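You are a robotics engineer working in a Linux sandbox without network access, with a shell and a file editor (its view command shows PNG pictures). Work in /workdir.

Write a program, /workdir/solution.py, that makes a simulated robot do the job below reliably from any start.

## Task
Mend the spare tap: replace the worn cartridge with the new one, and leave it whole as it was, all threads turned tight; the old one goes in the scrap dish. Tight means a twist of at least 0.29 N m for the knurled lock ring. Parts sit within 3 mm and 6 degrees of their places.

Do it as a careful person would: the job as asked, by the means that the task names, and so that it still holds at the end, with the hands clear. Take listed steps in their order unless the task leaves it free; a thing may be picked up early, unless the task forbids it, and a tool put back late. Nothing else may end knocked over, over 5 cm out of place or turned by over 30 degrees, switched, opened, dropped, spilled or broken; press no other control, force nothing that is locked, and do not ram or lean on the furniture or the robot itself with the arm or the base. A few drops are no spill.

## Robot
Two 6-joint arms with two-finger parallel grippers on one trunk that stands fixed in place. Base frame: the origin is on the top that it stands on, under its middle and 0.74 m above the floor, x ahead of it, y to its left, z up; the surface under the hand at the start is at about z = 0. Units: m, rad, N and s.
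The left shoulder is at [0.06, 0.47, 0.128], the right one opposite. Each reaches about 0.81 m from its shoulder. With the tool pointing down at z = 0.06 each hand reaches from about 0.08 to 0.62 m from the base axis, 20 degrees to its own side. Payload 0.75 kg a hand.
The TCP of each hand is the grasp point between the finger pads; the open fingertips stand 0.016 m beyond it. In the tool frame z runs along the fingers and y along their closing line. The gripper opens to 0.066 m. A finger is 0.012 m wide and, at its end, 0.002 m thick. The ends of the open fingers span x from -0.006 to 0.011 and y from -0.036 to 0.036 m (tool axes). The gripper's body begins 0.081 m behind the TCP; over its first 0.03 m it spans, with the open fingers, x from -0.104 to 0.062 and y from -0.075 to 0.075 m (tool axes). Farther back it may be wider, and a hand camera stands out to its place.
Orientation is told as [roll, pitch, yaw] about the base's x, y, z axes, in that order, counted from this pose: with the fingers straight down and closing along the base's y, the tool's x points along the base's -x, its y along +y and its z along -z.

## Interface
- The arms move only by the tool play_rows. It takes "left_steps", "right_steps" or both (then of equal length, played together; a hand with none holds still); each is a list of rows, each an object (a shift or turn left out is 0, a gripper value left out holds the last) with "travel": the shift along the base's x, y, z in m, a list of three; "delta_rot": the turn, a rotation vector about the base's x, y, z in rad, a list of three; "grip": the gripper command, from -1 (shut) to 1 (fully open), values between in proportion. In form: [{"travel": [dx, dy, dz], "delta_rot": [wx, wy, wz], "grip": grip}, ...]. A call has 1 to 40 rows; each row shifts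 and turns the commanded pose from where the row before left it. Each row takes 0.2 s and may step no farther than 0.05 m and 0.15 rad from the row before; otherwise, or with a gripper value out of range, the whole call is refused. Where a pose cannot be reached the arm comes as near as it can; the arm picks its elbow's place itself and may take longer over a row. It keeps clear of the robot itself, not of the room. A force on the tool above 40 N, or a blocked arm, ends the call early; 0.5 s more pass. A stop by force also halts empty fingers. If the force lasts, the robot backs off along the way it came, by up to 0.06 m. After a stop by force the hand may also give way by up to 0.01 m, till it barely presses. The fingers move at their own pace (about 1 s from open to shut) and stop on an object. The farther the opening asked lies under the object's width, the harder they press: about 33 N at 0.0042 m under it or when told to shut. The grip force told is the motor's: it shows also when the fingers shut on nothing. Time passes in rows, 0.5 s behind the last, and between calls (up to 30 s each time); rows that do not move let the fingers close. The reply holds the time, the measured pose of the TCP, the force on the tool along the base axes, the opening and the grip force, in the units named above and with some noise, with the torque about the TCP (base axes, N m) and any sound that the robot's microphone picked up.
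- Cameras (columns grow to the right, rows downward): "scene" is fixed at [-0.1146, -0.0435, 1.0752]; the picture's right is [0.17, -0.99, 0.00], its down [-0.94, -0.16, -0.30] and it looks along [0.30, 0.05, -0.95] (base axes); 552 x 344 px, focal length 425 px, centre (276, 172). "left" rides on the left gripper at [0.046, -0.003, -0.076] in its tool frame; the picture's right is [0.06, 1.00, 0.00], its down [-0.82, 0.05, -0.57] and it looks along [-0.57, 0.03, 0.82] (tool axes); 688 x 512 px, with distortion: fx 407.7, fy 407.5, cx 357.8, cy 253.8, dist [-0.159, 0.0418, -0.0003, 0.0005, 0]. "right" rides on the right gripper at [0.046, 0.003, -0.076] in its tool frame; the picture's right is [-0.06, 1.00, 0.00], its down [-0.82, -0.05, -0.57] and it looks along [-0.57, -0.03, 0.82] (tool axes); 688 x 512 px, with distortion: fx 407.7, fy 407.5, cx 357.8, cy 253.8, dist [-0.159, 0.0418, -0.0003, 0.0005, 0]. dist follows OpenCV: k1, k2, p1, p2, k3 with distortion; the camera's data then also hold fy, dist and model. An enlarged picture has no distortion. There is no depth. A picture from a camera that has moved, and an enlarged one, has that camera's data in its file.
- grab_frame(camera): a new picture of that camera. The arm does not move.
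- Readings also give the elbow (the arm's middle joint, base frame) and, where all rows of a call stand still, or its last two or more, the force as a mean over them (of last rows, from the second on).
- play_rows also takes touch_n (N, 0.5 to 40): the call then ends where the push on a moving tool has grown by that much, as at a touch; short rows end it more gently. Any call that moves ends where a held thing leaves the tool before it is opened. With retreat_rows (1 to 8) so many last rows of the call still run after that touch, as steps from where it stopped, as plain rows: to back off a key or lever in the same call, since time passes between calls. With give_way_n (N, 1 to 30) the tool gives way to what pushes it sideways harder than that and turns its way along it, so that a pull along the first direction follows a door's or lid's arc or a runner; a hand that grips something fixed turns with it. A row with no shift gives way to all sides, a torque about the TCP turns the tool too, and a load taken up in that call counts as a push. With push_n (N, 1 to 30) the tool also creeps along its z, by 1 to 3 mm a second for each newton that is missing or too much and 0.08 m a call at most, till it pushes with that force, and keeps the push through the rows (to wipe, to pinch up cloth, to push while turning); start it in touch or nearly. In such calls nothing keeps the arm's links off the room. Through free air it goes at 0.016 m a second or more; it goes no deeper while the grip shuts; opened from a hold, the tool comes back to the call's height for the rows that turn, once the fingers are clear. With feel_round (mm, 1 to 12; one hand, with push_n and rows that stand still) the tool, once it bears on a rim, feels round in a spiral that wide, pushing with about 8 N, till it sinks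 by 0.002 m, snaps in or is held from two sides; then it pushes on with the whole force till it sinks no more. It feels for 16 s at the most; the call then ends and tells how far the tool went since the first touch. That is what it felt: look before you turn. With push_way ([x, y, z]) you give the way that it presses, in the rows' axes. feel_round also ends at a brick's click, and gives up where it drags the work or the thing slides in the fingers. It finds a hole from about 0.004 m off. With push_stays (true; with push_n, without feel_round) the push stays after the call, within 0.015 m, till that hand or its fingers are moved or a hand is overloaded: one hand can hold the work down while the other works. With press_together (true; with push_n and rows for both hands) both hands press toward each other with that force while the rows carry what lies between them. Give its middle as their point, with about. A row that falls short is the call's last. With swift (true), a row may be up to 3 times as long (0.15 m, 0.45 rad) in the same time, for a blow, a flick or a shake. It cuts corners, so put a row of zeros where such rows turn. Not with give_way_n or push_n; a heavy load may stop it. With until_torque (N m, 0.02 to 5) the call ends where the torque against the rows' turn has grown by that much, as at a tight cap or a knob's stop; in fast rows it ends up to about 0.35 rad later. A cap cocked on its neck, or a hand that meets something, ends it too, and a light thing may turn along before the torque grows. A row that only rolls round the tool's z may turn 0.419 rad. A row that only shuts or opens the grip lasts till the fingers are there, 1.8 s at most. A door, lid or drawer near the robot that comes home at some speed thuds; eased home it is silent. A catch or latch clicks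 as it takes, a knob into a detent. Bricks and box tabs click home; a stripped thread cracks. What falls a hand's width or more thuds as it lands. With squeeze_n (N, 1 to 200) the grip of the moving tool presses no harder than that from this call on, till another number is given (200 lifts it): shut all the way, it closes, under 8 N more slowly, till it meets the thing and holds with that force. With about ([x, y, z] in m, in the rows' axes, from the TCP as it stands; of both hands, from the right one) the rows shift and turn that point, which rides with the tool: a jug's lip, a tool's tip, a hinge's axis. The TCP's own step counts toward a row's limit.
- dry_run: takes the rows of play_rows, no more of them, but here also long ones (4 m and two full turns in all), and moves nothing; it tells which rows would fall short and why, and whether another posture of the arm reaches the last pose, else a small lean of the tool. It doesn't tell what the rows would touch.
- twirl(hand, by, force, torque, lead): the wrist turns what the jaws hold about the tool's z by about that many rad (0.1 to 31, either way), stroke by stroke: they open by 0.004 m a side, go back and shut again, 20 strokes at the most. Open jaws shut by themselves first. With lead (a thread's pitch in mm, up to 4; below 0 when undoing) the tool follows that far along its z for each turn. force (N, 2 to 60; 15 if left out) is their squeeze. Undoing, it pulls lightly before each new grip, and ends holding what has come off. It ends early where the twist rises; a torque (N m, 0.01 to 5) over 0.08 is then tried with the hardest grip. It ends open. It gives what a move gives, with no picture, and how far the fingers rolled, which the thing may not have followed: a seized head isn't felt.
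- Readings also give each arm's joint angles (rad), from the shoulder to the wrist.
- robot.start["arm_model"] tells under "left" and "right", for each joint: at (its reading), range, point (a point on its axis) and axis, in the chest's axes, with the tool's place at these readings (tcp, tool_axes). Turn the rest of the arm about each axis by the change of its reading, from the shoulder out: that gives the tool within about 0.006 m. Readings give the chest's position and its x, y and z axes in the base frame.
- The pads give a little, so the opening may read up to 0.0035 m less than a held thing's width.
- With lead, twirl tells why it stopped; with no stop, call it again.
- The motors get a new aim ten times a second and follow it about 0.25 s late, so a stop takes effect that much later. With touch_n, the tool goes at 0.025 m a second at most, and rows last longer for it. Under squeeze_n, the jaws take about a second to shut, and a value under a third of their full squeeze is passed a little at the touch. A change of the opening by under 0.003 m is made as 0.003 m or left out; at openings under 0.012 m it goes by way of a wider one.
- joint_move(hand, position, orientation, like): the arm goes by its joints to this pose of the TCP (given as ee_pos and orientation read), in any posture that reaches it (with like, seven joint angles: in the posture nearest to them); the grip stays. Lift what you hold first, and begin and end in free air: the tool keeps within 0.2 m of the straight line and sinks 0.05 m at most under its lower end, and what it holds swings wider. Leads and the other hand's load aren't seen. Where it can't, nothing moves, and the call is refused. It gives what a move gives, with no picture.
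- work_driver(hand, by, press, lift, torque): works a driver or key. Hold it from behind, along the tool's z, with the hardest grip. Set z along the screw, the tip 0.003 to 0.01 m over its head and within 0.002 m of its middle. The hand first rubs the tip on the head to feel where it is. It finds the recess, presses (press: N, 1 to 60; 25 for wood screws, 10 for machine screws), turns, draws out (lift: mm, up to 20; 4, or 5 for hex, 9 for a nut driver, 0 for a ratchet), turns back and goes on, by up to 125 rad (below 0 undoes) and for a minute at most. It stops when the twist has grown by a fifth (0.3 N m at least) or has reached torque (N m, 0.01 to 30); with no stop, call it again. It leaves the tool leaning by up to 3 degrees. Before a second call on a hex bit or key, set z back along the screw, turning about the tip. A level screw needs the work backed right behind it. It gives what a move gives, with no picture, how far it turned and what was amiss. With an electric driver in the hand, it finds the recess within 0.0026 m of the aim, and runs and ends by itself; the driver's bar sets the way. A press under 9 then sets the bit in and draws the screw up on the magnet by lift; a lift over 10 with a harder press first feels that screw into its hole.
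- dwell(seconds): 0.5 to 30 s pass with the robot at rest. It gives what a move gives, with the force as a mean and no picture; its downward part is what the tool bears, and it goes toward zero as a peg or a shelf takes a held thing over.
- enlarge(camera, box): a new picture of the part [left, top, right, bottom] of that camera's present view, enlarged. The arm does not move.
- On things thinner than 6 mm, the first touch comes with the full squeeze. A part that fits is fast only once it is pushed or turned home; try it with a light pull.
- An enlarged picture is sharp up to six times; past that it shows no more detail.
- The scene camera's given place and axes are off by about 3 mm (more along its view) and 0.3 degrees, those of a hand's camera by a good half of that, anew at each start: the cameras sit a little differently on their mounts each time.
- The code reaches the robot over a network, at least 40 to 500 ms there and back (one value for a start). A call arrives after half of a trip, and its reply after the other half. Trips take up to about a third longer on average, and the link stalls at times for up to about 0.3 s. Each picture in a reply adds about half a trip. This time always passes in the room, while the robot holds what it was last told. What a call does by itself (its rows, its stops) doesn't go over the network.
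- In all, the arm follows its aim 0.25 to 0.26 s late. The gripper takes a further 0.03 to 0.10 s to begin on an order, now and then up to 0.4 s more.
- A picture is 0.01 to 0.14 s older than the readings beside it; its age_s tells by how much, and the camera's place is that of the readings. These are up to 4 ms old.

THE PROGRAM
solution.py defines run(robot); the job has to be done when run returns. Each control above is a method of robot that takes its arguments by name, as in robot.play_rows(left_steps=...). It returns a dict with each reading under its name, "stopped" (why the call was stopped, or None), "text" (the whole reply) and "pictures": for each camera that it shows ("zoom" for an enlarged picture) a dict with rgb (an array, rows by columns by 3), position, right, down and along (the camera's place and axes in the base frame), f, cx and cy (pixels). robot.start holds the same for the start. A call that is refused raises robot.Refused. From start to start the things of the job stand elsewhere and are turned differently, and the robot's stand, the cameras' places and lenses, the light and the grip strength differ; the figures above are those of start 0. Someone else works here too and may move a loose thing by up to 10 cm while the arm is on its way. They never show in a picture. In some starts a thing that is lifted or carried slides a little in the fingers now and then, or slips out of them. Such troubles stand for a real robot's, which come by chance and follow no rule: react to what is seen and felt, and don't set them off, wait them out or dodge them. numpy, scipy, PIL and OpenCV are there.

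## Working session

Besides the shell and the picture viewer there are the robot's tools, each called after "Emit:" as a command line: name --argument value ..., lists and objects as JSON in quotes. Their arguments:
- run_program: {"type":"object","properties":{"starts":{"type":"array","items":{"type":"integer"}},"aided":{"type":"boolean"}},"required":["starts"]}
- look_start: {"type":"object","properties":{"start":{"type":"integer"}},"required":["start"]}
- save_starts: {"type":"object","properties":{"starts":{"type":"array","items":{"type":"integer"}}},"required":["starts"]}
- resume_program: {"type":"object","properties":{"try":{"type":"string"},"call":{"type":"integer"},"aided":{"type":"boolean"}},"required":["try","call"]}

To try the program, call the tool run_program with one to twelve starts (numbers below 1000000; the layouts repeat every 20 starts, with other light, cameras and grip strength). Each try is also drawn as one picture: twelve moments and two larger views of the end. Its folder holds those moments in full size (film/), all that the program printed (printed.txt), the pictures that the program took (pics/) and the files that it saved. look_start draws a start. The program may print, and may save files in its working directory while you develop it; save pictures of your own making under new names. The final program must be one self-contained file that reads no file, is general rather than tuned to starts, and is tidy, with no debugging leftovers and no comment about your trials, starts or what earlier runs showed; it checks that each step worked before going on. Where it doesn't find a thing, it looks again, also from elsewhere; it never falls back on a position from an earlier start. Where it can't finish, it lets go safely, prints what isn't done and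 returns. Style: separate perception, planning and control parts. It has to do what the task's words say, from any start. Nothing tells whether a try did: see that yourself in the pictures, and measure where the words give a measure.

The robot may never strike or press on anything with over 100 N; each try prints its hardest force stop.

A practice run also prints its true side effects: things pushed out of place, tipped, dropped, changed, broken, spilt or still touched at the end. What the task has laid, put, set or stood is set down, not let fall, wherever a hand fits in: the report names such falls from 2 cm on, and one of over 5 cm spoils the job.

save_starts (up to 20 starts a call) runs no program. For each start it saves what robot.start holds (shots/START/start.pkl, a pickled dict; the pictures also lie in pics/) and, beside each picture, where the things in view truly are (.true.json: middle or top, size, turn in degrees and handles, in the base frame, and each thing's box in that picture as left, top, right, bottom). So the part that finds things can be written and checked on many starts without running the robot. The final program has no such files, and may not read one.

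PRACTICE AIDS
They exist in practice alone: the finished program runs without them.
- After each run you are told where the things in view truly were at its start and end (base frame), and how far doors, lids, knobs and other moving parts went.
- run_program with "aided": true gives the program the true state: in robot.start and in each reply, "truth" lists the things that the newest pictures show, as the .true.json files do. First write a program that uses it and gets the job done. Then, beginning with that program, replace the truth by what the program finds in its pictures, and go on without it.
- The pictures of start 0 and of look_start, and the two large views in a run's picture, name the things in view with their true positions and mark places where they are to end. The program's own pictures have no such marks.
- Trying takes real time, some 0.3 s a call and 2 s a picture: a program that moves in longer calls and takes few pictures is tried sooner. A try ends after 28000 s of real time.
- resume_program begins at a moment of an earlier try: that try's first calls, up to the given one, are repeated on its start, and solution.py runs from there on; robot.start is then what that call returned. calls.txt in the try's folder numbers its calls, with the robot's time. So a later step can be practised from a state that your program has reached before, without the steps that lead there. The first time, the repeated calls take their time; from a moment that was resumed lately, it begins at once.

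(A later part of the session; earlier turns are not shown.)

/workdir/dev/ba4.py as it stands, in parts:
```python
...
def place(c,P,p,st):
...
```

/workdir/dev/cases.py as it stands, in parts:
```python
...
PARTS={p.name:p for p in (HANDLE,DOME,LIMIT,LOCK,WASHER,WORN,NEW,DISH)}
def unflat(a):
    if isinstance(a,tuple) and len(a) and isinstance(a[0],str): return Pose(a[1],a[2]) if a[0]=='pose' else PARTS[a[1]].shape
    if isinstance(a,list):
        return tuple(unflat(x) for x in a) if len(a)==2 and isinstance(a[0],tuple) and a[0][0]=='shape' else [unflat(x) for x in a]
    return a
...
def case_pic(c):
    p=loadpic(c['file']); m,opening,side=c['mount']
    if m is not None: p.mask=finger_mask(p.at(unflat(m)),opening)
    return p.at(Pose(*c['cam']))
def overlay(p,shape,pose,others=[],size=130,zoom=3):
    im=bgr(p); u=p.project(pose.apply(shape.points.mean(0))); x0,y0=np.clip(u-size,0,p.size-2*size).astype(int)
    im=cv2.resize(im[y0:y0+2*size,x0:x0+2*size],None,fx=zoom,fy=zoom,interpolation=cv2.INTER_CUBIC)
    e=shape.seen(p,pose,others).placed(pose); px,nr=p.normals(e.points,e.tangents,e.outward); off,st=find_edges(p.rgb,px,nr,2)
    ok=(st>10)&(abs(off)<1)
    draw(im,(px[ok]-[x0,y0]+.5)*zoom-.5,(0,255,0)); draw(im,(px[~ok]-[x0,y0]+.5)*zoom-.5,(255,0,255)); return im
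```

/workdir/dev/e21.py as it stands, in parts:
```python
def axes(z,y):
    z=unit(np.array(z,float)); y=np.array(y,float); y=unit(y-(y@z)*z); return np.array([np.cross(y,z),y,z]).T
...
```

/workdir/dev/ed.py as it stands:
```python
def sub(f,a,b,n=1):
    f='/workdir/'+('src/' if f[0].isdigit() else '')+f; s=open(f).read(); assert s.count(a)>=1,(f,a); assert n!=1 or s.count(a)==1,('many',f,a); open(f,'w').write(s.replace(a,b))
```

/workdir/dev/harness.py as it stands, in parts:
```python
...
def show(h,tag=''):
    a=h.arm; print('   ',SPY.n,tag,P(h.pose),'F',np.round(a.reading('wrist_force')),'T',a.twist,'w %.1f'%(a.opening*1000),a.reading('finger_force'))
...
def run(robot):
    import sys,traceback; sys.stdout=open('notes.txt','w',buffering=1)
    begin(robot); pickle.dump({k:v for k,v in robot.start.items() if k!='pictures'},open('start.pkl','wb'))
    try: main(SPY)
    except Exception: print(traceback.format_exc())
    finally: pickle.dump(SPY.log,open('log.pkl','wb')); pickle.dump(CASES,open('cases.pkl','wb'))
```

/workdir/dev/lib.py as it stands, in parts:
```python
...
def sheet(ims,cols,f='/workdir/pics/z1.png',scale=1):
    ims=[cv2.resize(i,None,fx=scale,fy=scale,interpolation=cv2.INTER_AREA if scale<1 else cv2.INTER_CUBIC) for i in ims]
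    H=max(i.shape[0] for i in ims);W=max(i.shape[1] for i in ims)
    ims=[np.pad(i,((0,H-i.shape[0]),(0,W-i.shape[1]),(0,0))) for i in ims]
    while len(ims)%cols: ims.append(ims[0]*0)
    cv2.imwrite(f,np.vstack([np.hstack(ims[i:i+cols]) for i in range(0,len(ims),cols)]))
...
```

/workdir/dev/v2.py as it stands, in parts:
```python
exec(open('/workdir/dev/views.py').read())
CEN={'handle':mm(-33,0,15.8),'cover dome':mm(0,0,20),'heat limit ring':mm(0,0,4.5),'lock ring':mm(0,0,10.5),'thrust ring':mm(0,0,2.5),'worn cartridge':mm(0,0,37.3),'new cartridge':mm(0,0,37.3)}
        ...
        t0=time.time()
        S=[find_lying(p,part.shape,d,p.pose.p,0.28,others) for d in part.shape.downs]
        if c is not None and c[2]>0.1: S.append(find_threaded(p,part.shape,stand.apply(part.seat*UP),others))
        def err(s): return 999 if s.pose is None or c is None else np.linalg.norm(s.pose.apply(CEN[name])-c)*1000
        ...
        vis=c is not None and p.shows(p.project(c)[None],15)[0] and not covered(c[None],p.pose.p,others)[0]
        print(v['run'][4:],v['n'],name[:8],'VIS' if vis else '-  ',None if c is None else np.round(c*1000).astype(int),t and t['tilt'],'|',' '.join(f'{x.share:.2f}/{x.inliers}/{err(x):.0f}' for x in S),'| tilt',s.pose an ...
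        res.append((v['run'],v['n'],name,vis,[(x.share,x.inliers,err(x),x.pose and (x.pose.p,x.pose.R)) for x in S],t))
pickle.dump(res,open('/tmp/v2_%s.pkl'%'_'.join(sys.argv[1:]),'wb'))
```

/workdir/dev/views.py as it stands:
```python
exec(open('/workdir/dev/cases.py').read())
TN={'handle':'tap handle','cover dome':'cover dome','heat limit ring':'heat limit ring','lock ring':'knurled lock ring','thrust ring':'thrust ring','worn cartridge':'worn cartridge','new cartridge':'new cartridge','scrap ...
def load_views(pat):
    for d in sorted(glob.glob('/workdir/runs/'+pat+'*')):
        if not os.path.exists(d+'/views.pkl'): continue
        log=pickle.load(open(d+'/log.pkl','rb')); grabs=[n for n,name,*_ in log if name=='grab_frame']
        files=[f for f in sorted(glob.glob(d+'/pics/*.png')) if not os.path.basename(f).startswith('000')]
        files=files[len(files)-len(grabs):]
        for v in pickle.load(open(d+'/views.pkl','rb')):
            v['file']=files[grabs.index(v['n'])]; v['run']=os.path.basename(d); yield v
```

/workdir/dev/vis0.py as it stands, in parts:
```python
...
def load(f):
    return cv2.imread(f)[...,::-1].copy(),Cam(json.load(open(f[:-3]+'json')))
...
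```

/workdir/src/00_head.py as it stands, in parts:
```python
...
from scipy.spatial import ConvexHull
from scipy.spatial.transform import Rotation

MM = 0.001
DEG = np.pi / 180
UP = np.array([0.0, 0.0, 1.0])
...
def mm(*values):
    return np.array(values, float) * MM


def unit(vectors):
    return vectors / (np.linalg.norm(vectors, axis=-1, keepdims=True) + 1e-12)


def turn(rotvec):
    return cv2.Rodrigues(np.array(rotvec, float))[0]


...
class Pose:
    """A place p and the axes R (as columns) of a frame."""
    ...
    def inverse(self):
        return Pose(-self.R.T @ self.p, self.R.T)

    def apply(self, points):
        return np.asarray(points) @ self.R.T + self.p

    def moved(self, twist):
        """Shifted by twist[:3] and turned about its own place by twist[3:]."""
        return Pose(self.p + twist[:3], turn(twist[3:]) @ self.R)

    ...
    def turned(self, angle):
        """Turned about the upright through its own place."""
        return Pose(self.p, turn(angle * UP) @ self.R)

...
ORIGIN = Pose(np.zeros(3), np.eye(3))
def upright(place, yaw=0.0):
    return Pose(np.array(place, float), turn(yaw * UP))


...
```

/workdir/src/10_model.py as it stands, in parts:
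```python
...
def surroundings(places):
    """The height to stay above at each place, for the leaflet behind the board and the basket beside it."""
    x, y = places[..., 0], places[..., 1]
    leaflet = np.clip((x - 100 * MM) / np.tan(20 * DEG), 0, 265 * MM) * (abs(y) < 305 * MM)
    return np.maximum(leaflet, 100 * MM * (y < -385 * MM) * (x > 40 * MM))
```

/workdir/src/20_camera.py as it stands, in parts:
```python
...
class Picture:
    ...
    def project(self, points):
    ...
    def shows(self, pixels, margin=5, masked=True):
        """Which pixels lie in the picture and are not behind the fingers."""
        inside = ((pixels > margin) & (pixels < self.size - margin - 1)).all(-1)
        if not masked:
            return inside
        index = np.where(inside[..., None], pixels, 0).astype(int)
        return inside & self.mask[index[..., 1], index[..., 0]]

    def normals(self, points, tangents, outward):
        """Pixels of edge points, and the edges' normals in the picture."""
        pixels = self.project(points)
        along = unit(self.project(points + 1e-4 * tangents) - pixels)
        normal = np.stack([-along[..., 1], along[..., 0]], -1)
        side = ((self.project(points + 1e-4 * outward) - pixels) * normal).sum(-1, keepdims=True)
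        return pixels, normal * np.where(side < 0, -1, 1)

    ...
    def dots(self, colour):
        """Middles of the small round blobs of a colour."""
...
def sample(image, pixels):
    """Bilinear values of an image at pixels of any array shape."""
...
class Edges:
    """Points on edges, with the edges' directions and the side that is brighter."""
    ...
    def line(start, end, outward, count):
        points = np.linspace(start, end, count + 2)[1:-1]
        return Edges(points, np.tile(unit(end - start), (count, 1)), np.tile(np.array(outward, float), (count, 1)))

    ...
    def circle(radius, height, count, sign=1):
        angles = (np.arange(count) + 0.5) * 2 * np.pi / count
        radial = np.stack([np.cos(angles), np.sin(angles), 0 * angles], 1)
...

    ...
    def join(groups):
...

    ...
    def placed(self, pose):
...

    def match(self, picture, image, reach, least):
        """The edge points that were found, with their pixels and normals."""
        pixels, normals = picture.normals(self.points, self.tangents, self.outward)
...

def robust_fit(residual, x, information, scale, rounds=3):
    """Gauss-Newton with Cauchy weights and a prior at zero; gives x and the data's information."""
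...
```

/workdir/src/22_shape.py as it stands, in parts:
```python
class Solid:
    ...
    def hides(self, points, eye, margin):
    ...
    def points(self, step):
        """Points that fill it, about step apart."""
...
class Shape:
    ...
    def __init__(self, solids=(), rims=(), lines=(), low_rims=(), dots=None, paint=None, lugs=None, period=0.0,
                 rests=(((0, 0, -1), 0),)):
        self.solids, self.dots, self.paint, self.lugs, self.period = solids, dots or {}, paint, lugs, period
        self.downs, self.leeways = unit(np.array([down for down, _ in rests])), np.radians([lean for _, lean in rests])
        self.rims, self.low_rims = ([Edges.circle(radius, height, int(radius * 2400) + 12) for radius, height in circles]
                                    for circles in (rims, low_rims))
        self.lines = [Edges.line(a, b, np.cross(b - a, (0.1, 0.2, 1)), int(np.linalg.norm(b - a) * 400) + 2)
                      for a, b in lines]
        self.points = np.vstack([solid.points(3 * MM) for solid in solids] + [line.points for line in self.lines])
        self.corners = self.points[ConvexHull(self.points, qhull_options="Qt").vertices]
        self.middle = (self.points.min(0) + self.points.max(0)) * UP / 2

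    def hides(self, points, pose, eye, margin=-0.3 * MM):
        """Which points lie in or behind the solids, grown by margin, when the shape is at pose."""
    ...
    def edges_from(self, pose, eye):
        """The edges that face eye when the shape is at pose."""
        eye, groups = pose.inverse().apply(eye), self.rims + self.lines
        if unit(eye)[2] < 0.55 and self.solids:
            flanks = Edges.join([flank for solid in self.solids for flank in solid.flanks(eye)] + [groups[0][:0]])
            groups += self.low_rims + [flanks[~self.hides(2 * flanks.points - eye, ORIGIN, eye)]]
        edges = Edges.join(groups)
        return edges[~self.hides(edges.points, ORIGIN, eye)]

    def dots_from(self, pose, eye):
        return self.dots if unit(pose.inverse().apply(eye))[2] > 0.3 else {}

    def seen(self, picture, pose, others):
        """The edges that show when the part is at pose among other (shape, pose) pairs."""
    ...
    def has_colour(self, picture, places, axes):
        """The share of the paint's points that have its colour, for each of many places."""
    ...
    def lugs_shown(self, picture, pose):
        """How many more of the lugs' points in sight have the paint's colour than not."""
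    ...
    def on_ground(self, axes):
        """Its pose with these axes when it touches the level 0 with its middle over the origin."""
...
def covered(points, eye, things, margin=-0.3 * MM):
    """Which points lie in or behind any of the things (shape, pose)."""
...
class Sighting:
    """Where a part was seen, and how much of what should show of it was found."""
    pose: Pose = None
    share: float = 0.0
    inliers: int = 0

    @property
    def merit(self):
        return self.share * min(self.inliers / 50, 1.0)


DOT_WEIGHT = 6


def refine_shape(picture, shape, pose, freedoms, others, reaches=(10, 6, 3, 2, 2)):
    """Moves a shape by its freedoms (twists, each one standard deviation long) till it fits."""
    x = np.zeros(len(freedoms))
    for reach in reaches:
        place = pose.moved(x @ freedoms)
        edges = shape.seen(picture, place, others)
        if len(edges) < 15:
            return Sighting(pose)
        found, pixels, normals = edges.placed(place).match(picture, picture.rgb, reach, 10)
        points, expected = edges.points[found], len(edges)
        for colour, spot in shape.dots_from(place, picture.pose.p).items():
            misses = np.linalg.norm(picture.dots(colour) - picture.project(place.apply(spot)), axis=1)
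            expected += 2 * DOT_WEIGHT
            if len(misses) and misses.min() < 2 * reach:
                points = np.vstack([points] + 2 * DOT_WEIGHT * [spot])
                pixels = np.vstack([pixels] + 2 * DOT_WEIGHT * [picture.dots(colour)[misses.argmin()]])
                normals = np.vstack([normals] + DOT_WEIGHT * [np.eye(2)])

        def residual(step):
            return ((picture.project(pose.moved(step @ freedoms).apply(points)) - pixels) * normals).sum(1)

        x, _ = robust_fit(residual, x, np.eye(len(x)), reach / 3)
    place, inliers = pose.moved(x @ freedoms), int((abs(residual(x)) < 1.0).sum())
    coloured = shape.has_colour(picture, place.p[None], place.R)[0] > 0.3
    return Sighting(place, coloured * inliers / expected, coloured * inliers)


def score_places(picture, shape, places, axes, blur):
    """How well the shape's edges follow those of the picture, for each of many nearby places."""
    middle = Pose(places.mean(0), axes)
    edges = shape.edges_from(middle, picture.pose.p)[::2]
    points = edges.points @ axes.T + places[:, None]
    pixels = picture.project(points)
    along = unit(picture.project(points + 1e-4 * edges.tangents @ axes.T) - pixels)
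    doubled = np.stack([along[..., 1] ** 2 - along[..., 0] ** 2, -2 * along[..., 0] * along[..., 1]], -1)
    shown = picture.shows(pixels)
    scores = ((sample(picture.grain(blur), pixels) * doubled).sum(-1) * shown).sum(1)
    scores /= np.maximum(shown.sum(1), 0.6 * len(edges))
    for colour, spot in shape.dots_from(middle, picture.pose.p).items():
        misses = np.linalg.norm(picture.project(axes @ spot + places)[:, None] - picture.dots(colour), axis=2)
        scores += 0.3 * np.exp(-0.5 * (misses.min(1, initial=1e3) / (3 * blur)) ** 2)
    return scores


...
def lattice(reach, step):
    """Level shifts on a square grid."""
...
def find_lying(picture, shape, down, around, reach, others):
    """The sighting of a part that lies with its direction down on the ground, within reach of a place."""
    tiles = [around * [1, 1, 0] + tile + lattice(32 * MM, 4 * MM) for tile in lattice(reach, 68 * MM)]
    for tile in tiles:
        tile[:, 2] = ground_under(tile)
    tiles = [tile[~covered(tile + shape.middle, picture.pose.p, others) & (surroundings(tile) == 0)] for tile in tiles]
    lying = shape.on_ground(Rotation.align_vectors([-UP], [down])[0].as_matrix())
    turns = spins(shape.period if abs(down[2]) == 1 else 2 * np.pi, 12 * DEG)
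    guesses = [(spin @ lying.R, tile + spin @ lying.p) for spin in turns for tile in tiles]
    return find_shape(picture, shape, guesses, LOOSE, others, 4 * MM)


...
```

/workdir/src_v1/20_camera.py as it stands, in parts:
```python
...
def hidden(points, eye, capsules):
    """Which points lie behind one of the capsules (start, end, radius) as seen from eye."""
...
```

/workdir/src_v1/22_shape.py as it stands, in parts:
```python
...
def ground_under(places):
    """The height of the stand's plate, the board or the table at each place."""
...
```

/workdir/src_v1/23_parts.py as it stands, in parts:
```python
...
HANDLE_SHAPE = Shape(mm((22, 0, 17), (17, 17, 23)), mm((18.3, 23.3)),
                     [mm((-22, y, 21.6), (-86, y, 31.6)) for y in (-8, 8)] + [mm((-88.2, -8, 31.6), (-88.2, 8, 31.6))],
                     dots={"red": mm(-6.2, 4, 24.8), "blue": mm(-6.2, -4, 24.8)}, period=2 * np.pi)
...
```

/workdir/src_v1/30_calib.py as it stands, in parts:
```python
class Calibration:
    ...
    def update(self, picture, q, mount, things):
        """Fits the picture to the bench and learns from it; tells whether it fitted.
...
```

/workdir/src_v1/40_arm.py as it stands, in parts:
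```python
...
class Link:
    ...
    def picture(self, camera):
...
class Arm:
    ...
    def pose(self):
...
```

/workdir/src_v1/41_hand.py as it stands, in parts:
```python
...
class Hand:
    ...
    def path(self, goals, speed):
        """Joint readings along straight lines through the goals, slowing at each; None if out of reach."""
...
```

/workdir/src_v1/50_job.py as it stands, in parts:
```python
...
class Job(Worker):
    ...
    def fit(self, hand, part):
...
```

View /workdir/pics/z1.png

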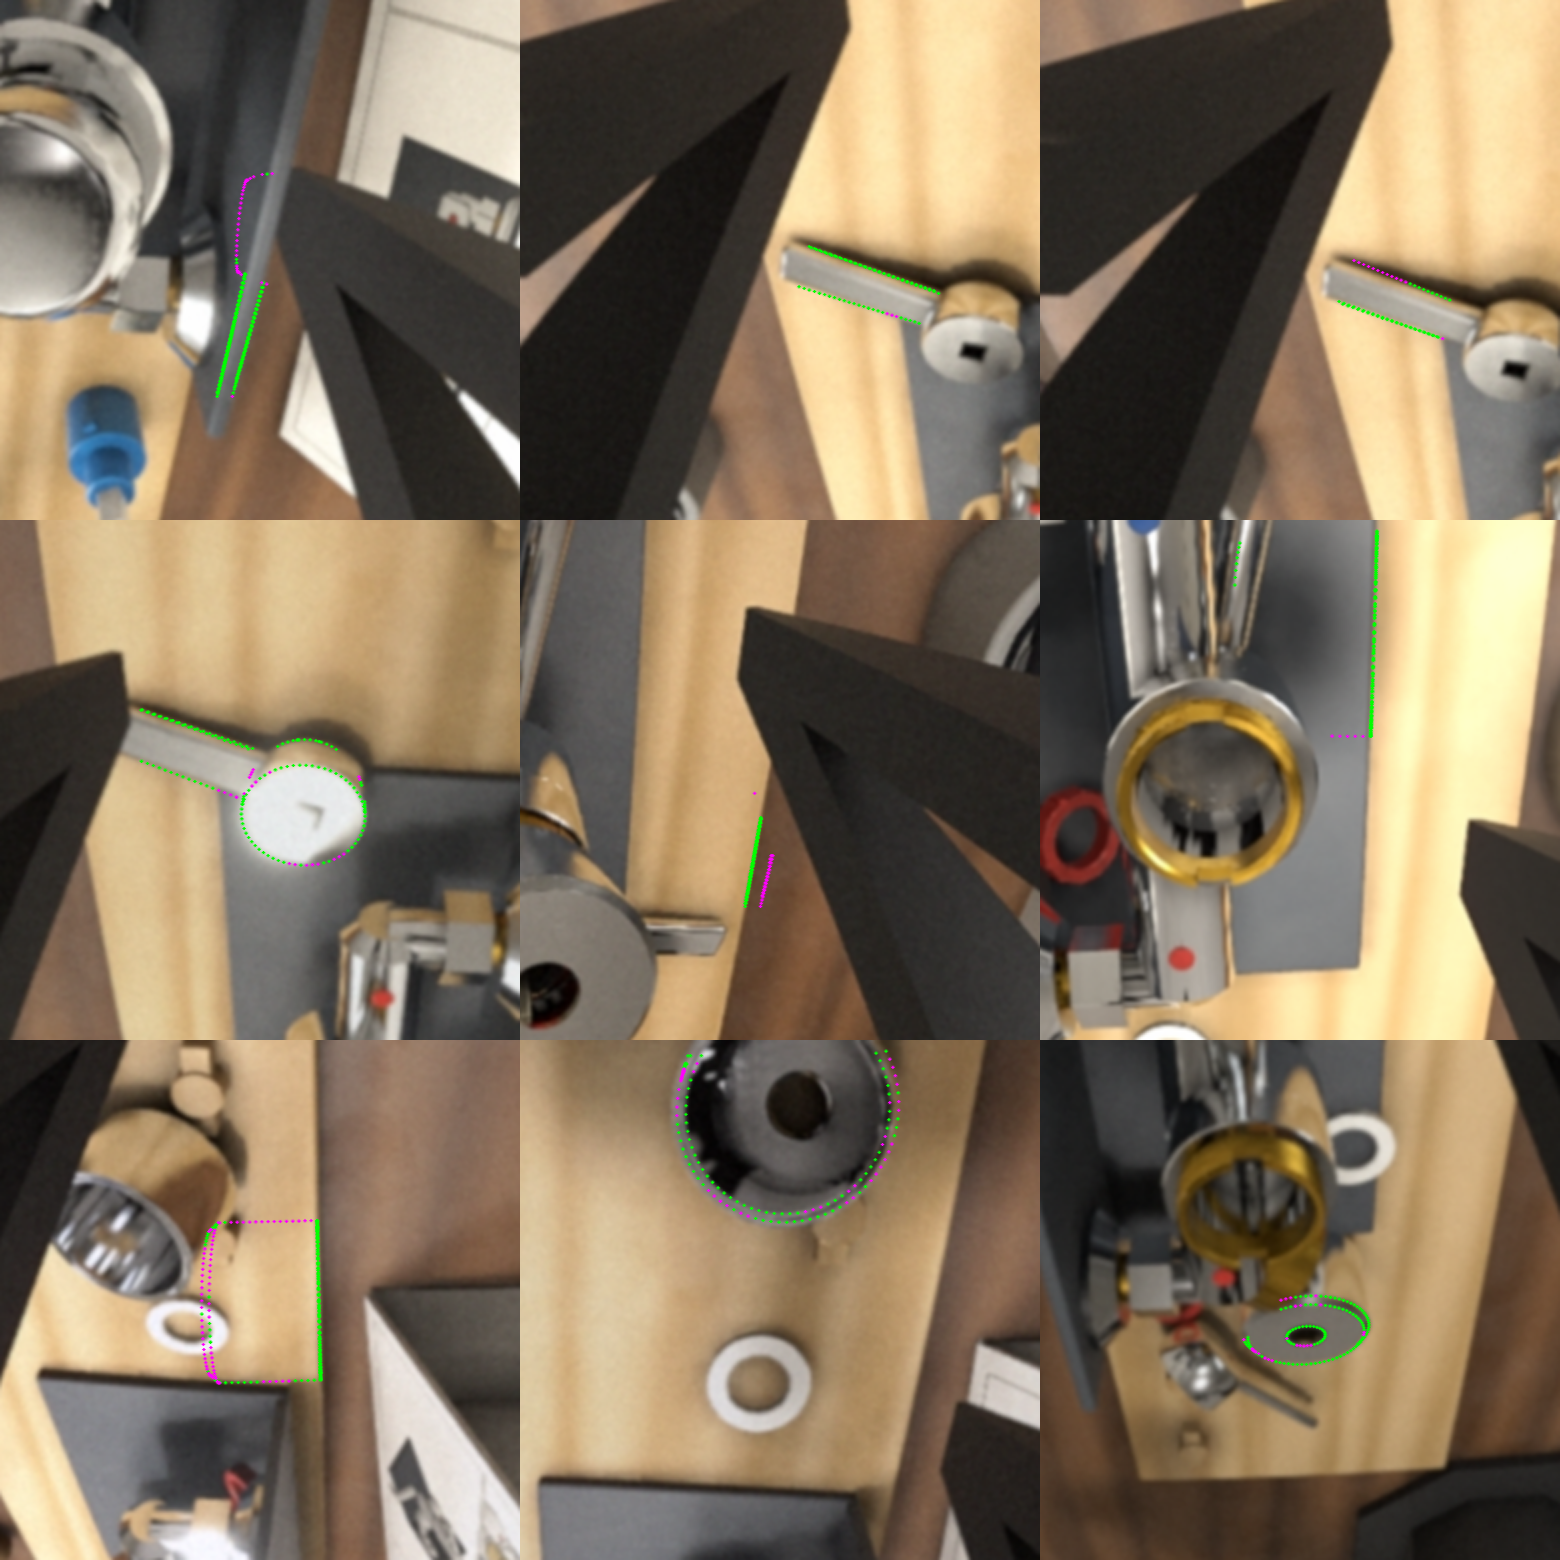

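```bash
cd /workdir && python3 - <<'E'
import sys; sys.path.insert(0,'/workdir/dev')
from ed import sub
sub('22_shape.py','''        eye, groups = pose.inverse().apply(eye), self.rims + self.lines
        if unit(eye)[2] < 0.55 and self.solids:
            flanks = Edges.join([flank for solid in self.solids for flank in solid.flanks(eye)] + [groups[0][:0]])
            groups += self.low_rims + [flanks[~self.hides(2 * flanks.points - eye, ORIGIN, eye)]]
        edges = Edges.join(groups)
        return edges[~self.hides(edges.points, ORIGIN, eye)]
''','''        eye = pose.inverse().apply(eye)
        if unit(eye)[2] > 0.55:
            return self.edges[~self.hides(self.edges.points, ORIGIN, eye)]
        flanks = Edges.join([self.edges[:0]] + [flank for solid in self.solids for flank in solid.flanks(eye)])
        edges = Edges.join([flanks[~self.hides(2 * flanks.points - eye, ORIGIN, eye)], *self.low_rims, self.edges])
        edges = edges[~self.hides(edges.points, ORIGIN, eye)]
        sights = edges.points - eye
        sights *= np.linalg.norm(eye) / np.linalg.norm(sights, axis=1, keepdims=True)
        return edges[~np.tril(cdist(sights, sights) < 1.3 * MM, -1).any(1)]
''')
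sub('22_shape.py','''        self.rims, self.low_rims = ([Edges.circle(radius, height, int(radius * 2400) + 12) for radius, height in circles]
                                    for circles in (rims, low_rims))
        self.lines = [Edges.line(a, b, np.cross(b - a, (0.1, 0.2, 1)), int(np.linalg.norm(b - a) * 400) + 2)
                      for a, b in lines]
        self.points = np.vstack([solid.points(3 * MM) for solid in solids] + [line.points for line in self.lines])
''','''        rims, self.low_rims = ([Edges.circle(radius, height, int(radius * 2400) + 12) for radius, height in circles]
                               for circles in (rims, low_rims))
        lines = [Edges.line(a, b, np.cross(b - a, (0.1, 0.2, 1)), int(np.linalg.norm(b - a) * 400) + 2) for a, b in lines]
        self.edges = Edges.join(rims + lines) if rims or lines else None
        self.points = np.vstack([solid.points(3 * MM) for solid in solids] + [line.points for line in lines])
''')
sub('00_head.py','from scipy.spatial.transform','from scipy.spatial.distance import cdist\nfrom scipy.spatial.transform')
sub('22_shape.py','''    """Where a part was seen, and how much of what should show of it was found."""
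    pose: Pose = None
    share: float = 0.0
    inliers: int = 0

    @property
    def merit(self):
        return self.share * min(self.inliers / 50, 1.0)
''','''    """Where a part was seen, how much of what should show of it was found, and that discounted for what is hidden."""
    pose: Pose = None
    share: float = 0.0
    merit: float = 0.0
''')
sub('22_shape.py','''    place, inliers = pose.moved(x @ freedoms), int((abs(residual(x)) < 1.0).sum())
    coloured = shape.has_colour(picture, place.p[None], place.R)[0] > 0.3
    return Sighting(place, coloured * inliers / expected, coloured * inliers)
''','''    place = pose.moved(x @ freedoms)
    share = (abs(residual(x)) < 1.0).sum() / expected * (shape.has_colour(picture, place.p[None], place.R)[0] > 0.3)
    return Sighting(place, share, share * min(1.0, 1.25 * len(edges) / len(shape.edges_from(place, picture.pose.p))))
''')
sub('22_shape.py','''    points = edges.points @ axes.T + places[:, None]
    pixels = picture.project(points)
    along = unit(picture.project(points + 1e-4 * edges.tangents @ axes.T) - pixels)
    doubled = np.stack([along[..., 1] ** 2 - along[..., 0] ** 2, -2 * along[..., 0] * along[..., 1]], -1)
    shown = picture.shows(pixels)
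    scores = ((sample(picture.grain(blur), pixels) * doubled).sum(-1) * shown).sum(1)
    scores /= np.maximum(shown.sum(1), 0.6 * len(edges))
''','''    pixels = picture.project(edges.points @ axes.T + places[:, None])
    edges = edges.placed(middle)
    x, y = picture.normals(edges.points, edges.tangents, edges.outward)[1].T
    grain, shown = sample(picture.grain(blur), pixels), picture.shows(pixels)
    scores = ((grain[..., 0] * (x * x - y * y) + grain[..., 1] * 2 * x * y) * shown).sum(1)
    scores /= np.maximum(shown.sum(1), 0.75 * len(edges))
''')
sub('dev/v2.py',"{x.share:.2f}/{x.inliers}/{err(x):.0f}","{x.merit:.2f}/{err(x):.0f}")
sub('dev/v2.py',"(x.share,x.inliers,","(x.share,x.merit,")
sub('dev/v2.py',"find_lying(p,part.shape,d,p.pose.p,0.28,others)","find_lying(p,part.shape,d,p.pose.p+p.pose.R[:,2]*0.15,0.2,others)")
E
cat > /tmp/prof.py <<'E'
exec(open('/workdir/dev/views.py').read())
V={(v['run'][9:],v['n']):v for v in load_views('037')}
v=V['0',62]; p=case_pic(v); sh=HANDLE_SHAPE; others=[(TAP_SHAPE,unflat(v['stand']))]
import cProfile,pstats
cProfile.run("s=find_lying(p,sh,sh.downs[3],p.pose.p+p.pose.R[:,2]*0.15,0.2,others)",'/tmp/pr'); print(s)
pstats.Stats('/tmp/pr').sort_stats('cumtime').print_stats(16)
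E
OMP_NUM_THREADS=1 python3 /tmp/prof.py | cut -c1-150
```

```text
Sighting(pose=Pose(p=array([-0.02,  0.11,  0.05]), R=array([[ 0.96, -0.29, -0.06],
       [-0.29, -0.96,  0.04],
       [-0.07, -0.03, -1.  ]])), share=np.float64(0.8411214953271028), merit=np.float64(0.8411214953271028))
Sat Dec 26 13:48:45 2026    /tmp/pr

         2088738 function calls (2087538 primitive calls) in 7.059 seconds

   Ordered by: cumulative time
   List reduced from 215 to 16 due to restriction <16>

   ncalls  tottime  percall  cumtime  percall filename:lineno(function)
        1    0.000    0.000    7.064    7.064 {built-in method builtins.exec}
        1    0.001    0.001    7.064    7.064 <string>:1(<module>)
        1    0.017    0.017    7.063    7.063 /workdir/src/22_shape.py:235(find_lying)
        1    0.065    0.065    6.972    6.972 /workdir/src/22_shape.py:177(find_shape)
      960    0.295    0.000    5.704    0.006 /workdir/src/22_shape.py:161(score_places)
     1080    0.084    0.000    3.794    0.004 /workdir/src/22_shape.py:69(edges_from)
     2309    0.047    0.000    1.864    0.001 /workdir/src/22_shape.py:62(hides)
    14152    0.513    0.000    1.652    0.000 /workdir/src/22_shape.py:14(hides)
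     6480    0.170    0.000    1.469    0.000 /workdir/src/22_shape.py:20(flanks)
     7830    1.077    0.000    1.180    0.000 /workdir/src/20_camera.py:35(project)
       20    0.004    0.000    0.898    0.045 /workdir/src/22_shape.py:134(refine_shape)
   106952    0.867    0.000    0.867    0.000 {method 'reduce' of 'numpy.ufunc' objects}
    11652    0.079    0.000    0.856    0.000 /workdir/src/20_camera.py:148(line)
     2630    0.339    0.000    0.657    0.000 /workdir/src/20_camera.py:46(shows)
      100    0.001    0.000    0.458    0.005 /workdir/src/22_shape.py:84(seen)
```

```bash
cd /workdir && python3 - <<'E'
import sys; sys.path.insert(0,'/workdir/dev')
from ed import sub
sub('22_shape.py',"lattice(32 * MM, 4 * MM) for tile in lattice(reach, 68 * MM)]","lattice(48 * MM, 4 * MM) for tile in lattice(reach, 100 * MM)]")
E
export OMP_NUM_THREADS=1; (python3 dev/v2.py 037 handle limit thrust > /tmp/a.txt 2>&1; python3 dev/v2.py 032_start1 handle > /tmp/c.txt 2>&1 ) & python3 dev/v2.py 037 dome lock worn > /tmp/b.txt 2>&1; wait; grep -c . /tmp/a.txt /tmp/b.txt
```

```text
Still running in the background as job /tmp/bash_jobs.1000/791a42b63c40 (pid 7064).
```

```bash
cd /workdir && grep -c . /tmp/a.txt /tmp/b.txt; grep -h -e handle /tmp/a.txt | grep VIS | cut -c6-; grep -h -e Error -e File /tmp/a.txt /tmp/b.txt; echo; grep -h handle /tmp/a.txt | grep -v VIS | awk -F'|' '{print $2}' | tr ' ' '\n' | cut -d/ -f1 | sort -r | head -12 | xargs
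```

```text
/tmp/a.txt:151
/tmp/b.txt:165
0 18 handle VIS [-35   1 167] 13 | 0.52/252 0.70/203 0.69/330 0.49/291 0.76/1 | tilt 19 20s
0 49 handle VIS [-51 113  26] 180 | 0.44/443 0.57/288 0.51/293 0.50/294 | tilt 104 19s
0 51 handle VIS [-51 113  26] 180 | 0.38/294 0.38/344 0.42/104 0.44/244 | tilt 176 19s
0 55 handle VIS [-51 113  26] 180 | 0.30/53 0.54/71 0.50/215 0.50/211 | tilt 110 17s
0 60 handle VIS [-51 113  26] 180 | 0.48/30 0.55/118 0.60/10 0.82/2 | tilt 176 19s
0 62 handle VIS [-51 113  26] 180 | 0.36/69 0.53/68 0.51/173 0.84/9 | tilt 176 17s
0 66 handle VIS [-51 113  26] 180 | 0.43/6 0.56/238 0.56/183 0.83/5 | tilt 168 16s
11 148 handle VIS [-35 322  19] 179 | 0.40/364 0.39/367 0.71/377 0.62/340 | tilt 112 16s
11 155 handle VIS [-35 322  19] 179 | 0.34/327 0.56/254 0.53/328 0.41/434 | tilt 102 17s
11 159 handle VIS [-35 322  19] 179 | 0.41/328 0.44/427 0.51/344 0.59/422 | tilt 177 16s
11 164 handle VIS [-35 322  19] 179 | 0.48/136 0.56/230 0.49/137 0.73/1 | tilt 174 18s
11 172 handle VIS [-35 322  19] 179 | 0.39/173 0.50/70 0.48/40 0.88/2 | tilt 178 22s
2 110 handle VIS [ 11 208  28] 112 | 0.39/200 0.47/35 0.70/242 0.65/7 | tilt 113 16s
2 117 handle VIS [ 11 208  28] 112 | 0.36/213 0.48/283 0.52/232 0.40/483 | tilt 110 18s
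2 121 handle VIS [ 11 208  28] 112 | 0.52/19 0.33/185 0.88/1 0.65/7 | tilt 111 15s
2 126 handle VIS [ 11 208  28] 112 | 0.48/42 0.51/86 0.70/3 0.73/3 | tilt 176 19s
2 128 handle VIS [ 11 208  28] 112 | 0.47/10 0.51/42 0.53/4 0.47/6 | tilt 104 20s
2 130 handle VIS [ 11 208  28] 112 | 0.40/59 0.39/160 0.68/1 0.55/76 | tilt 108 19s
2 134 handle VIS [ 11 208  28] 112 | 0.60/10 0.40/75 0.79/2 0.42/9 | tilt 110 22s
5 17 handle VIS [-136  -15   47] 91 | 0.47/253 0.58/248 0.64/282 0.49/278 | tilt 115 16s
5 31 handle VIS [-136  -15   47] 91 | 0.47/231 0.56/273 0.64/281 0.46/235 | tilt 114 16s
5 43 handle VIS [-136  -15   47] 91 | 0.36/96 0.57/247 0.65/281 0.48/135 | tilt 114 18s
5 85 handle VIS [-136  -15   47] 91 | 0.42/212 0.68/247 0.63/281 0.50/135 | tilt 120 17s
5 98 handle VIS [-136  -15   47] 91 | 0.34/224 0.52/273 0.66/282 0.48/134 | tilt 114 16s
5 111 handle VIS [-136  -15   47] 91 | 0.36/87 0.58/247 0.66/35 0.46/227 | tilt 97 17s

0.72 0.72 0.71 0.69 0.67 0.67 0.66 0.66 0.66 0.65 0.65 0.65
```

```bash
cd /workdir && kill -- -$(cat /tmp/bash_jobs.1000/791a42b63c40/pid); python3 - <<'E'
s=open('/workdir/src/22_shape.py').read()
i=s.index('DOT_WEIGHT = 6'); s=s[:i]+'''DOT_WEIGHT = 6


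def match_shape(picture, shape, pose, others, reach):
    """A shape's points that are found in a picture, their pixels and normals, and how many should have been."""
    edges = shape.seen(picture, pose, others)
    found, pixels, normals = edges.placed(pose).match(picture, picture.rgb, reach, 10)
    points, expected = edges.points[found], len(edges)
    for colour, spot in shape.dots_from(picture, pose, others).items():
        misses = np.linalg.norm(picture.dots(colour) - picture.project(pose.apply(spot)), axis=1)
        expected += 2 * DOT_WEIGHT
        if len(misses) and misses.min() < 2 * reach:
            points = np.vstack([points] + 2 * DOT_WEIGHT * [spot])
            pixels = np.vstack([pixels] + 2 * DOT_WEIGHT * [picture.dots(colour)[misses.argmin()]])
            normals = np.vstack([normals] + DOT_WEIGHT * [np.eye(2)])
    return points, pixels, normals, expected


def refine_shape(pictures, shape, pose, freedoms, others, reaches=(10, 6, 3, 2, 2)):
    """Moves a shape by its freedoms (twists, each one standard deviation long) till it fits the pictures."""
    x = np.zeros(len(freedoms))
    for reach in reaches:
        matches = [match_shape(picture, shape, pose.moved(x @ freedoms), others, reach) for picture in pictures]
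        expected = sum(match[-1] for match in matches)
        if expected < 15:
            return Sighting(pose)

        def residual(step):
            place = pose.moved(step @ freedoms)
            return np.concatenate([((picture.project(place.apply(points)) - pixels) * normals).sum(1)
                                   for picture, (points, pixels, normals, _) in zip(pictures, matches)])

        x, _ = robust_fit(residual, x, np.eye(len(x)), reach / 3)
    place = pose.moved(x @ freedoms)
    coloured = max(shape.has_colour(picture, place.p[None], place.R)[0] for picture in pictures) > 0.3
    views = sum(match[-1] / len(shape.edges_from(place, picture.pose.p)) for picture, match in zip(pictures, matches))
    return Sighting(place, coloured * (abs(residual(x)) < 1.0).sum() / expected, views)


def score_places(picture, shape, places, axes, blur):
    """How well the shape's edges follow those of the picture, for each of many nearby places."""
    middle = Pose(places.mean(0), axes)
    edges = shape.edges_from(middle, picture.pose.p)[::2]
    pixels = picture.project(edges.points @ axes.T + places[:, None])
    edges = edges.placed(middle)
    x, y = picture.normals(edges.points, edges.tangents, edges.outward)[1].T
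    grain, shown = sample(picture.grain(blur), pixels), picture.shows(pixels)
    scores = ((grain[..., 0] * (x * x - y * y) + grain[..., 1] * 2 * x * y) * shown).sum(1)
    scores /= np.maximum(shown.sum(1), 0.75 * len(edges))
    for colour, spot in shape.dots_from(picture, middle, []).items():
        misses = np.linalg.norm(picture.project(axes @ spot + places)[:, None] - picture.dots(colour), axis=2)
        scores += 0.3 * np.exp(-0.5 * (misses.min(1, initial=1e3) / (3 * blur)) ** 2)
    return scores


def likely_poses(picture, shape, guesses, step, count):
    """The poses that suit a picture best, from guesses: pairs of axes and of places about step apart."""
    ranked = []
    for axes, places in guesses:
        places = places[picture.shows(picture.project(places), -60, masked=False)]
        places = places[shape.has_colour(picture, places, axes) > 0.25]
        if len(places):
            blur = 0.5 * step * picture.focal[0] / np.linalg.norm(places.mean(0) - picture.pose.p)
            scores = score_places(picture, shape, places, axes, int(np.clip(round(blur), 1, 8)))
            ranked += [(scores[i], Pose(places[i], axes)) for i in np.argsort(-scores)[:max(4 * 5 // len(guesses), 1)][:4]]
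    return [pose for _, pose in sorted(ranked, key=lambda entry: -entry[0])[:count]]


def best_fit(pictures, shape, poses, freedoms, others, views=0.5):
    """The best sighting that any of the poses leads to, where so many full views of the part are asked for."""
    fits = [refine_shape(pictures, shape, pose, freedoms, others) for pose in poses]
    best = max(fits, key=lambda fit: fit.merit(views), default=Sighting())
    if shape.lugs is not None and best.share:
        crosswise = best.pose @ upright((0, 0, 0), np.pi / 2)
        if sum(shape.lugs_shown(picture, crosswise) - shape.lugs_shown(picture, best.pose) for picture in pictures) > 0:
            return refine_shape(pictures, shape, crosswise, freedoms, others, (6, 3, 2, 2))
    return best


def lattice(reach, step):
    """Level shifts on a square grid."""
    ticks = np.arange(-round(reach / step), round(reach / step) + 1) * step
    return np.stack(np.meshgrid(ticks, ticks, [0.0]), -1).reshape(-1, 3)


def spins(period, step):
    """Turns about the upright, a step apart, that fill a period."""
    return [turn(angle * UP) for angle in np.arange(0, period - 1e-6 if period else step, step)]


def lying_poses(picture, shape, down, around, reach, others):
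    """Likely poses of a part that lies with its direction down on the ground, within reach of a place."""
    tiles = [around * [1, 1, 0] + tile + lattice(48 * MM, 4 * MM) for tile in lattice(reach, 100 * MM)]
    for tile in tiles:
        tile[:, 2] = ground_under(tile)
    tiles = [tile[~covered(tile + shape.middle, picture.pose.p, others) & (surroundings(tile) == 0)] for tile in tiles]
    lying = shape.on_ground(Rotation.align_vectors([-UP], [down])[0].as_matrix())
    turns = spins(shape.period if abs(down[2]) == 1 else 2 * np.pi, 12 * DEG)
    guesses = [(spin @ lying.R, tile + spin @ lying.p) for spin in turns for tile in tiles]
    return likely_poses(picture, shape, guesses, 4 * MM, 8)


def threaded_poses(picture, shape, foot):
    """Likely poses of a part that is caught on an upright pin, anywhere from foot to 45 mm above it."""
    middles = np.vstack([foot + shape.middle + rise * UP + lattice(6 * MM, 3 * MM) for rise in np.arange(0, 46, 4) * MM])
    leans = [turn(lean) for lean in lattice(24 * DEG, 12 * DEG) if np.linalg.norm(lean) < 28 * DEG]
    guesses = [(lean @ spin, middles - lean @ shape.middle) for lean in leans for spin in spins(shape.period, 12 * DEG)]
    return likely_poses(picture, shape, guesses, 3 * MM, 8)


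STANDING = np.diag([3 * MM, 3 * MM, 0.3 * MM, 0.3 * DEG, 0.3 * DEG, 5 * DEG])
LOOSE = np.diag([3 * MM, 3 * MM, 2 * MM, 4 * DEG, 4 * DEG, 5 * DEG])
HANGING = np.diag([2 * MM, 0.5 * MM, 2 * MM, 0.5 * DEG, 3 * DEG, 2 * DEG])    # in the tool's axes


def find_near(picture, shape, guess, others):
    """The sighting of a part that lies within a few millimetres of guess."""
    turns = np.arange(-10, 11, 5) * DEG if shape.period else [0.0]
    guesses = [(guess.turned(angle).R, guess.p + lattice(6 * MM, 1.5 * MM)) for angle in turns]
    return best_fit([picture], shape, likely_poses(picture, shape, guesses, 1.5 * MM, 8), STANDING, others)


def find_standing(picture, shape, around, reach, others):
    """The sighting of a part that stands on its foot within reach of a place."""
    poses = lying_poses(picture, shape, -UP, around, reach, others)
    return best_fit([picture], shape, poses, STANDING * [1, 1, 5, 1, 1, 2], others)


def find_fallen(pictures, shape, poses, seat, others):
    """The sighting of a part that may lie in any way; adds the newest picture's likely poses to poses."""
    picture = pictures[-1]
    for down in shape.downs:
        poses += lying_poses(picture, shape, down, picture.pose.apply(150 * MM * UP), 200 * MM, others)
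    poses += threaded_poses(picture, shape, seat)
    return best_fit(pictures, shape, poses, LOOSE, others, 1.7)


def find_held(picture, shape, tool, hold, others):
    """The sighting of a part that was taken at hold in the tool's frame and may have slid since."""
    freedoms = HANGING @ np.kron(np.eye(2), tool.R.T)
    best = refine_shape([picture], shape, tool @ hold, freedoms, others, (8, 5, 3, 2, 2))
    if best.share < 0.7:
        slides = lattice(12 * MM, 2 * MM)[:, [0, 2, 1]] @ tool.R.T
        swung = [tool @ Pose(np.zeros(3), turn((0, angle, 0))) @ hold for angle in np.arange(-30, 31, 5) * DEG]
        poses = likely_poses(picture, shape, [(pose.R, pose.p + slides) for pose in swung], 2 * MM, 8)
        slid = best_fit([picture], shape, poses, freedoms, others)
        if slid.share > best.share + 0.1:
            return slid
    return best


'''
s=s.replace('''    """Where a part was seen, how much of what should show of it was found, and that discounted for what is hidden."""
    pose: Pose = None
    share: float = 0.0
    merit: float = 0.0
''','''    """Where a part was seen, how much of what should show of it was found, and how many full views that makes."""
    pose: Pose = None
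    share: float = 0.0
    views: float = 0.0

    def merit(self, views):
        return self.share * min(self.views / views, 1.0)
''')
s=s.replace('''    def dots_from(self, pose, eye):
        return self.dots if unit(pose.inverse().apply(eye))[2] > 0.3 else {}
''','''    def dots_from(self, picture, pose, others):
        """The dots, if they show."""
        top = pose.apply([2 * self.middle])
        if self.dots and unit(picture.pose.p - top) @ pose.R[:, 2] > 0.25 and picture.shows(picture.project(top)):
            return {} if covered(top, picture.pose.p, others) else self.dots
        return {}
''')
open('/workdir/src/22_shape.py','w').write(s)
E
cat > dev/v2.py <<'E'
exec(open('/workdir/dev/views.py').read())
CEN={'handle':mm(-33,0,15.8),'cover dome':mm(0,0,20),'heat limit ring':mm(0,0,4.5),'lock ring':mm(0,0,10.5),'thrust ring':mm(0,0,2.5),'worn cartridge':mm(0,0,37.3),'new cartridge':mm(0,0,37.3)}
runs={}
for v in load_views(sys.argv[1]): runs.setdefault(v['run'],[]).append(v)
res={}
for run,V in runs.items():
    T={}
    for v in V: T.update(v['truth'])
    left=[v for v in V[-5:] if v['mount'][2]=='left'][::-1]; right=[v for v in V[-10:-4] if v['mount'][2]=='right'][::-1][:4]
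    if len(left)==5: left=left[1:]
    for name in CEN:
        if len(sys.argv)>2 and not any(a in name for a in sys.argv[2:]): continue
        t=T.get(TN[name]); part=PARTS[name]
        if t is None: continue
        c=np.array(t['centre'])-V[0]['origin']; pics=[]; poses=[]; out=[]; t0=time.time()
        for v in (left+right if c[1]>-0.06 else right+left)[:6]:
            stand=unflat(v['stand']); others=[(TAP_SHAPE,stand)]
            pics.append(case_pic(v)); s=find_fallen(pics,part.shape,poses,stand.apply(part.seat*UP),others)
            e=999 if s.pose is None else np.linalg.norm(s.pose.apply(CEN[name])-c)*1000
            out.append(f"{s.merit(1.7):.2f}/{e:.0f}/{s.pose and round(np.degrees(s.pose.tilt))}")
            res[run,name,len(pics)]=(s.share,s.views,s.pose and (s.pose.p,s.pose.R),e)
            if len(pics)>=4 and e<10 and s.merit(1.7)>0.6: break
        print(run[9:],name[:9],np.round(c*1000).astype(int),t['tilt'],'|',' '.join(out),f'{time.time()-t0:.0f}s',flush=True)
pickle.dump(res,open('/tmp/v2_%s.pkl'%'_'.join(sys.argv[1:]),'wb'))
E
export OMP_NUM_THREADS=1; (timeout 570 python3 dev/v2.py 037 handle > /tmp/a.txt 2>&1 ) & timeout 570 python3 dev/v2.py 037 dome lock > /tmp/b.txt 2>&1; wait; cat /tmp/a.txt /tmp/b.txt
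```

```text
0 handle [-51 113  26] 180 | 0.46/5/168 0.62/1/178 0.69/1/177 0.69/1/178 108s
11 handle [-35 322  19] 179 | 0.32/538/103 0.42/223/111 0.51/538/101 0.53/538/101 0.49/638/101 0.68/1/173 212s
2 handle [ 11 208  28] 112 | 0.29/219/161 0.38/199/115 0.62/2/106 0.69/1/106 107s
0 cover dom [ -4  -5 147] 20 | 0.50/2/20 0.50/2/20 0.81/1/20 0.82/1/20 45s
0 lock ring [  0   0 123] 0 | 0.00/6/31 0.00/6/31 0.39/5/2 0.43/2/6 0.43/2/6 0.36/298/85 26s
11 cover dom [ 24 247  35] 166 | 0.21/172/88 0.22/17/4 0.43/3/172 0.62/1/170 53s
11 lock ring [  0  -1 129] 0 | 0.25/11/35 0.25/11/35 0.40/8/31 0.36/8/35 0.45/272/90 0.45/272/90 31s
2 cover dom [-21 133  33] 9 | 0.37/3/5 0.75/1/9 0.79/1/8 0.80/1/9 45s
2 lock ring [-4 88 43] 85 | 0.41/3/95 0.66/1/83 0.64/1/84 0.58/1/94 0.58/1/94 0.59/2/94 63s
5 cover dom [-27 162  29] 0 | 0.22/29/89 0.36/68/94 0.87/1/1 0.90/1/1 44s
5 lock ring [  0   0 129] 0 | 0.46/2/1 0.46/2/1 0.75/2/0 0.75/2/0 15s
7 cover dom [-20 176  38] 90 | 0.27/93/88 0.31/47/4 0.62/1/91 0.84/1/90 46s
7 lock ring [-150  177   11] 0 | 0.23/258/36 0.24/258/36 0.57/2/0 0.57/2/0 0.57/2/0 0.82/1/0 43s
```

```bash
cd /workdir && export OMP_NUM_THREADS=1; (timeout 570 python3 dev/v2.py 037 limit thrust worn > /tmp/c.txt 2>&1 &) ; cat > dev/v3.py <<'E'
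exec(open('/workdir/dev/views.py').read())
runs={}
for v in load_views('037'): runs.setdefault(v['run'],[]).append(v)
res={}
for f in glob.glob('/tmp/v2_037_*.pkl'): res.update(pickle.load(open(f,'rb')))
ims=[]
for r,name,k in eval(sys.argv[1]):
    run='037_start%d'%r; V=runs[run]; sh=PARTS[name].shape; pose=Pose(*res[run,name,k][2]); others=[(TAP_SHAPE,unflat(V[-1]['stand']))]
    pics=[case_pic(v) for v in V[-5:]]
    s=refine_shape(pics,sh,pose,LOOSE,others); pose=s.pose
    pics.sort(key=lambda p:-len(sh.seen(p,pose,others))/np.linalg.norm(p.pose.p-pose.p))
    print(r,name,round(s.share,2),'down',-pose.R[2],'low',pose.apply(sh.corners)[:,2].min()*1000)
    for p in pics[:2]: ims.append(overlay(p,sh,pose,others,*((95,2) if name=='handle' else (63,3))))
sheet(ims,4)
E
python3 dev/v3.py "[(0,'handle',4),(2,'handle',4),(11,'handle',6),(11,'cover dome',4),(7,'cover dome',4),(2,'lock ring',2)]"
```

```text
Traceback (most recent call last):
  File "/workdir/dev/v3.py", line 5, in <module>
    for f in glob.glob('/tmp/v2_037_*.pkl'): res.update(pickle.load(open(f,'rb')))
                                             ~~~~~~~~~~^^^^^^^^^^^^^^^^^^^^^^^^^^^
ValueError: dictionary update sequence element #0 has length 6; 2 is required
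```

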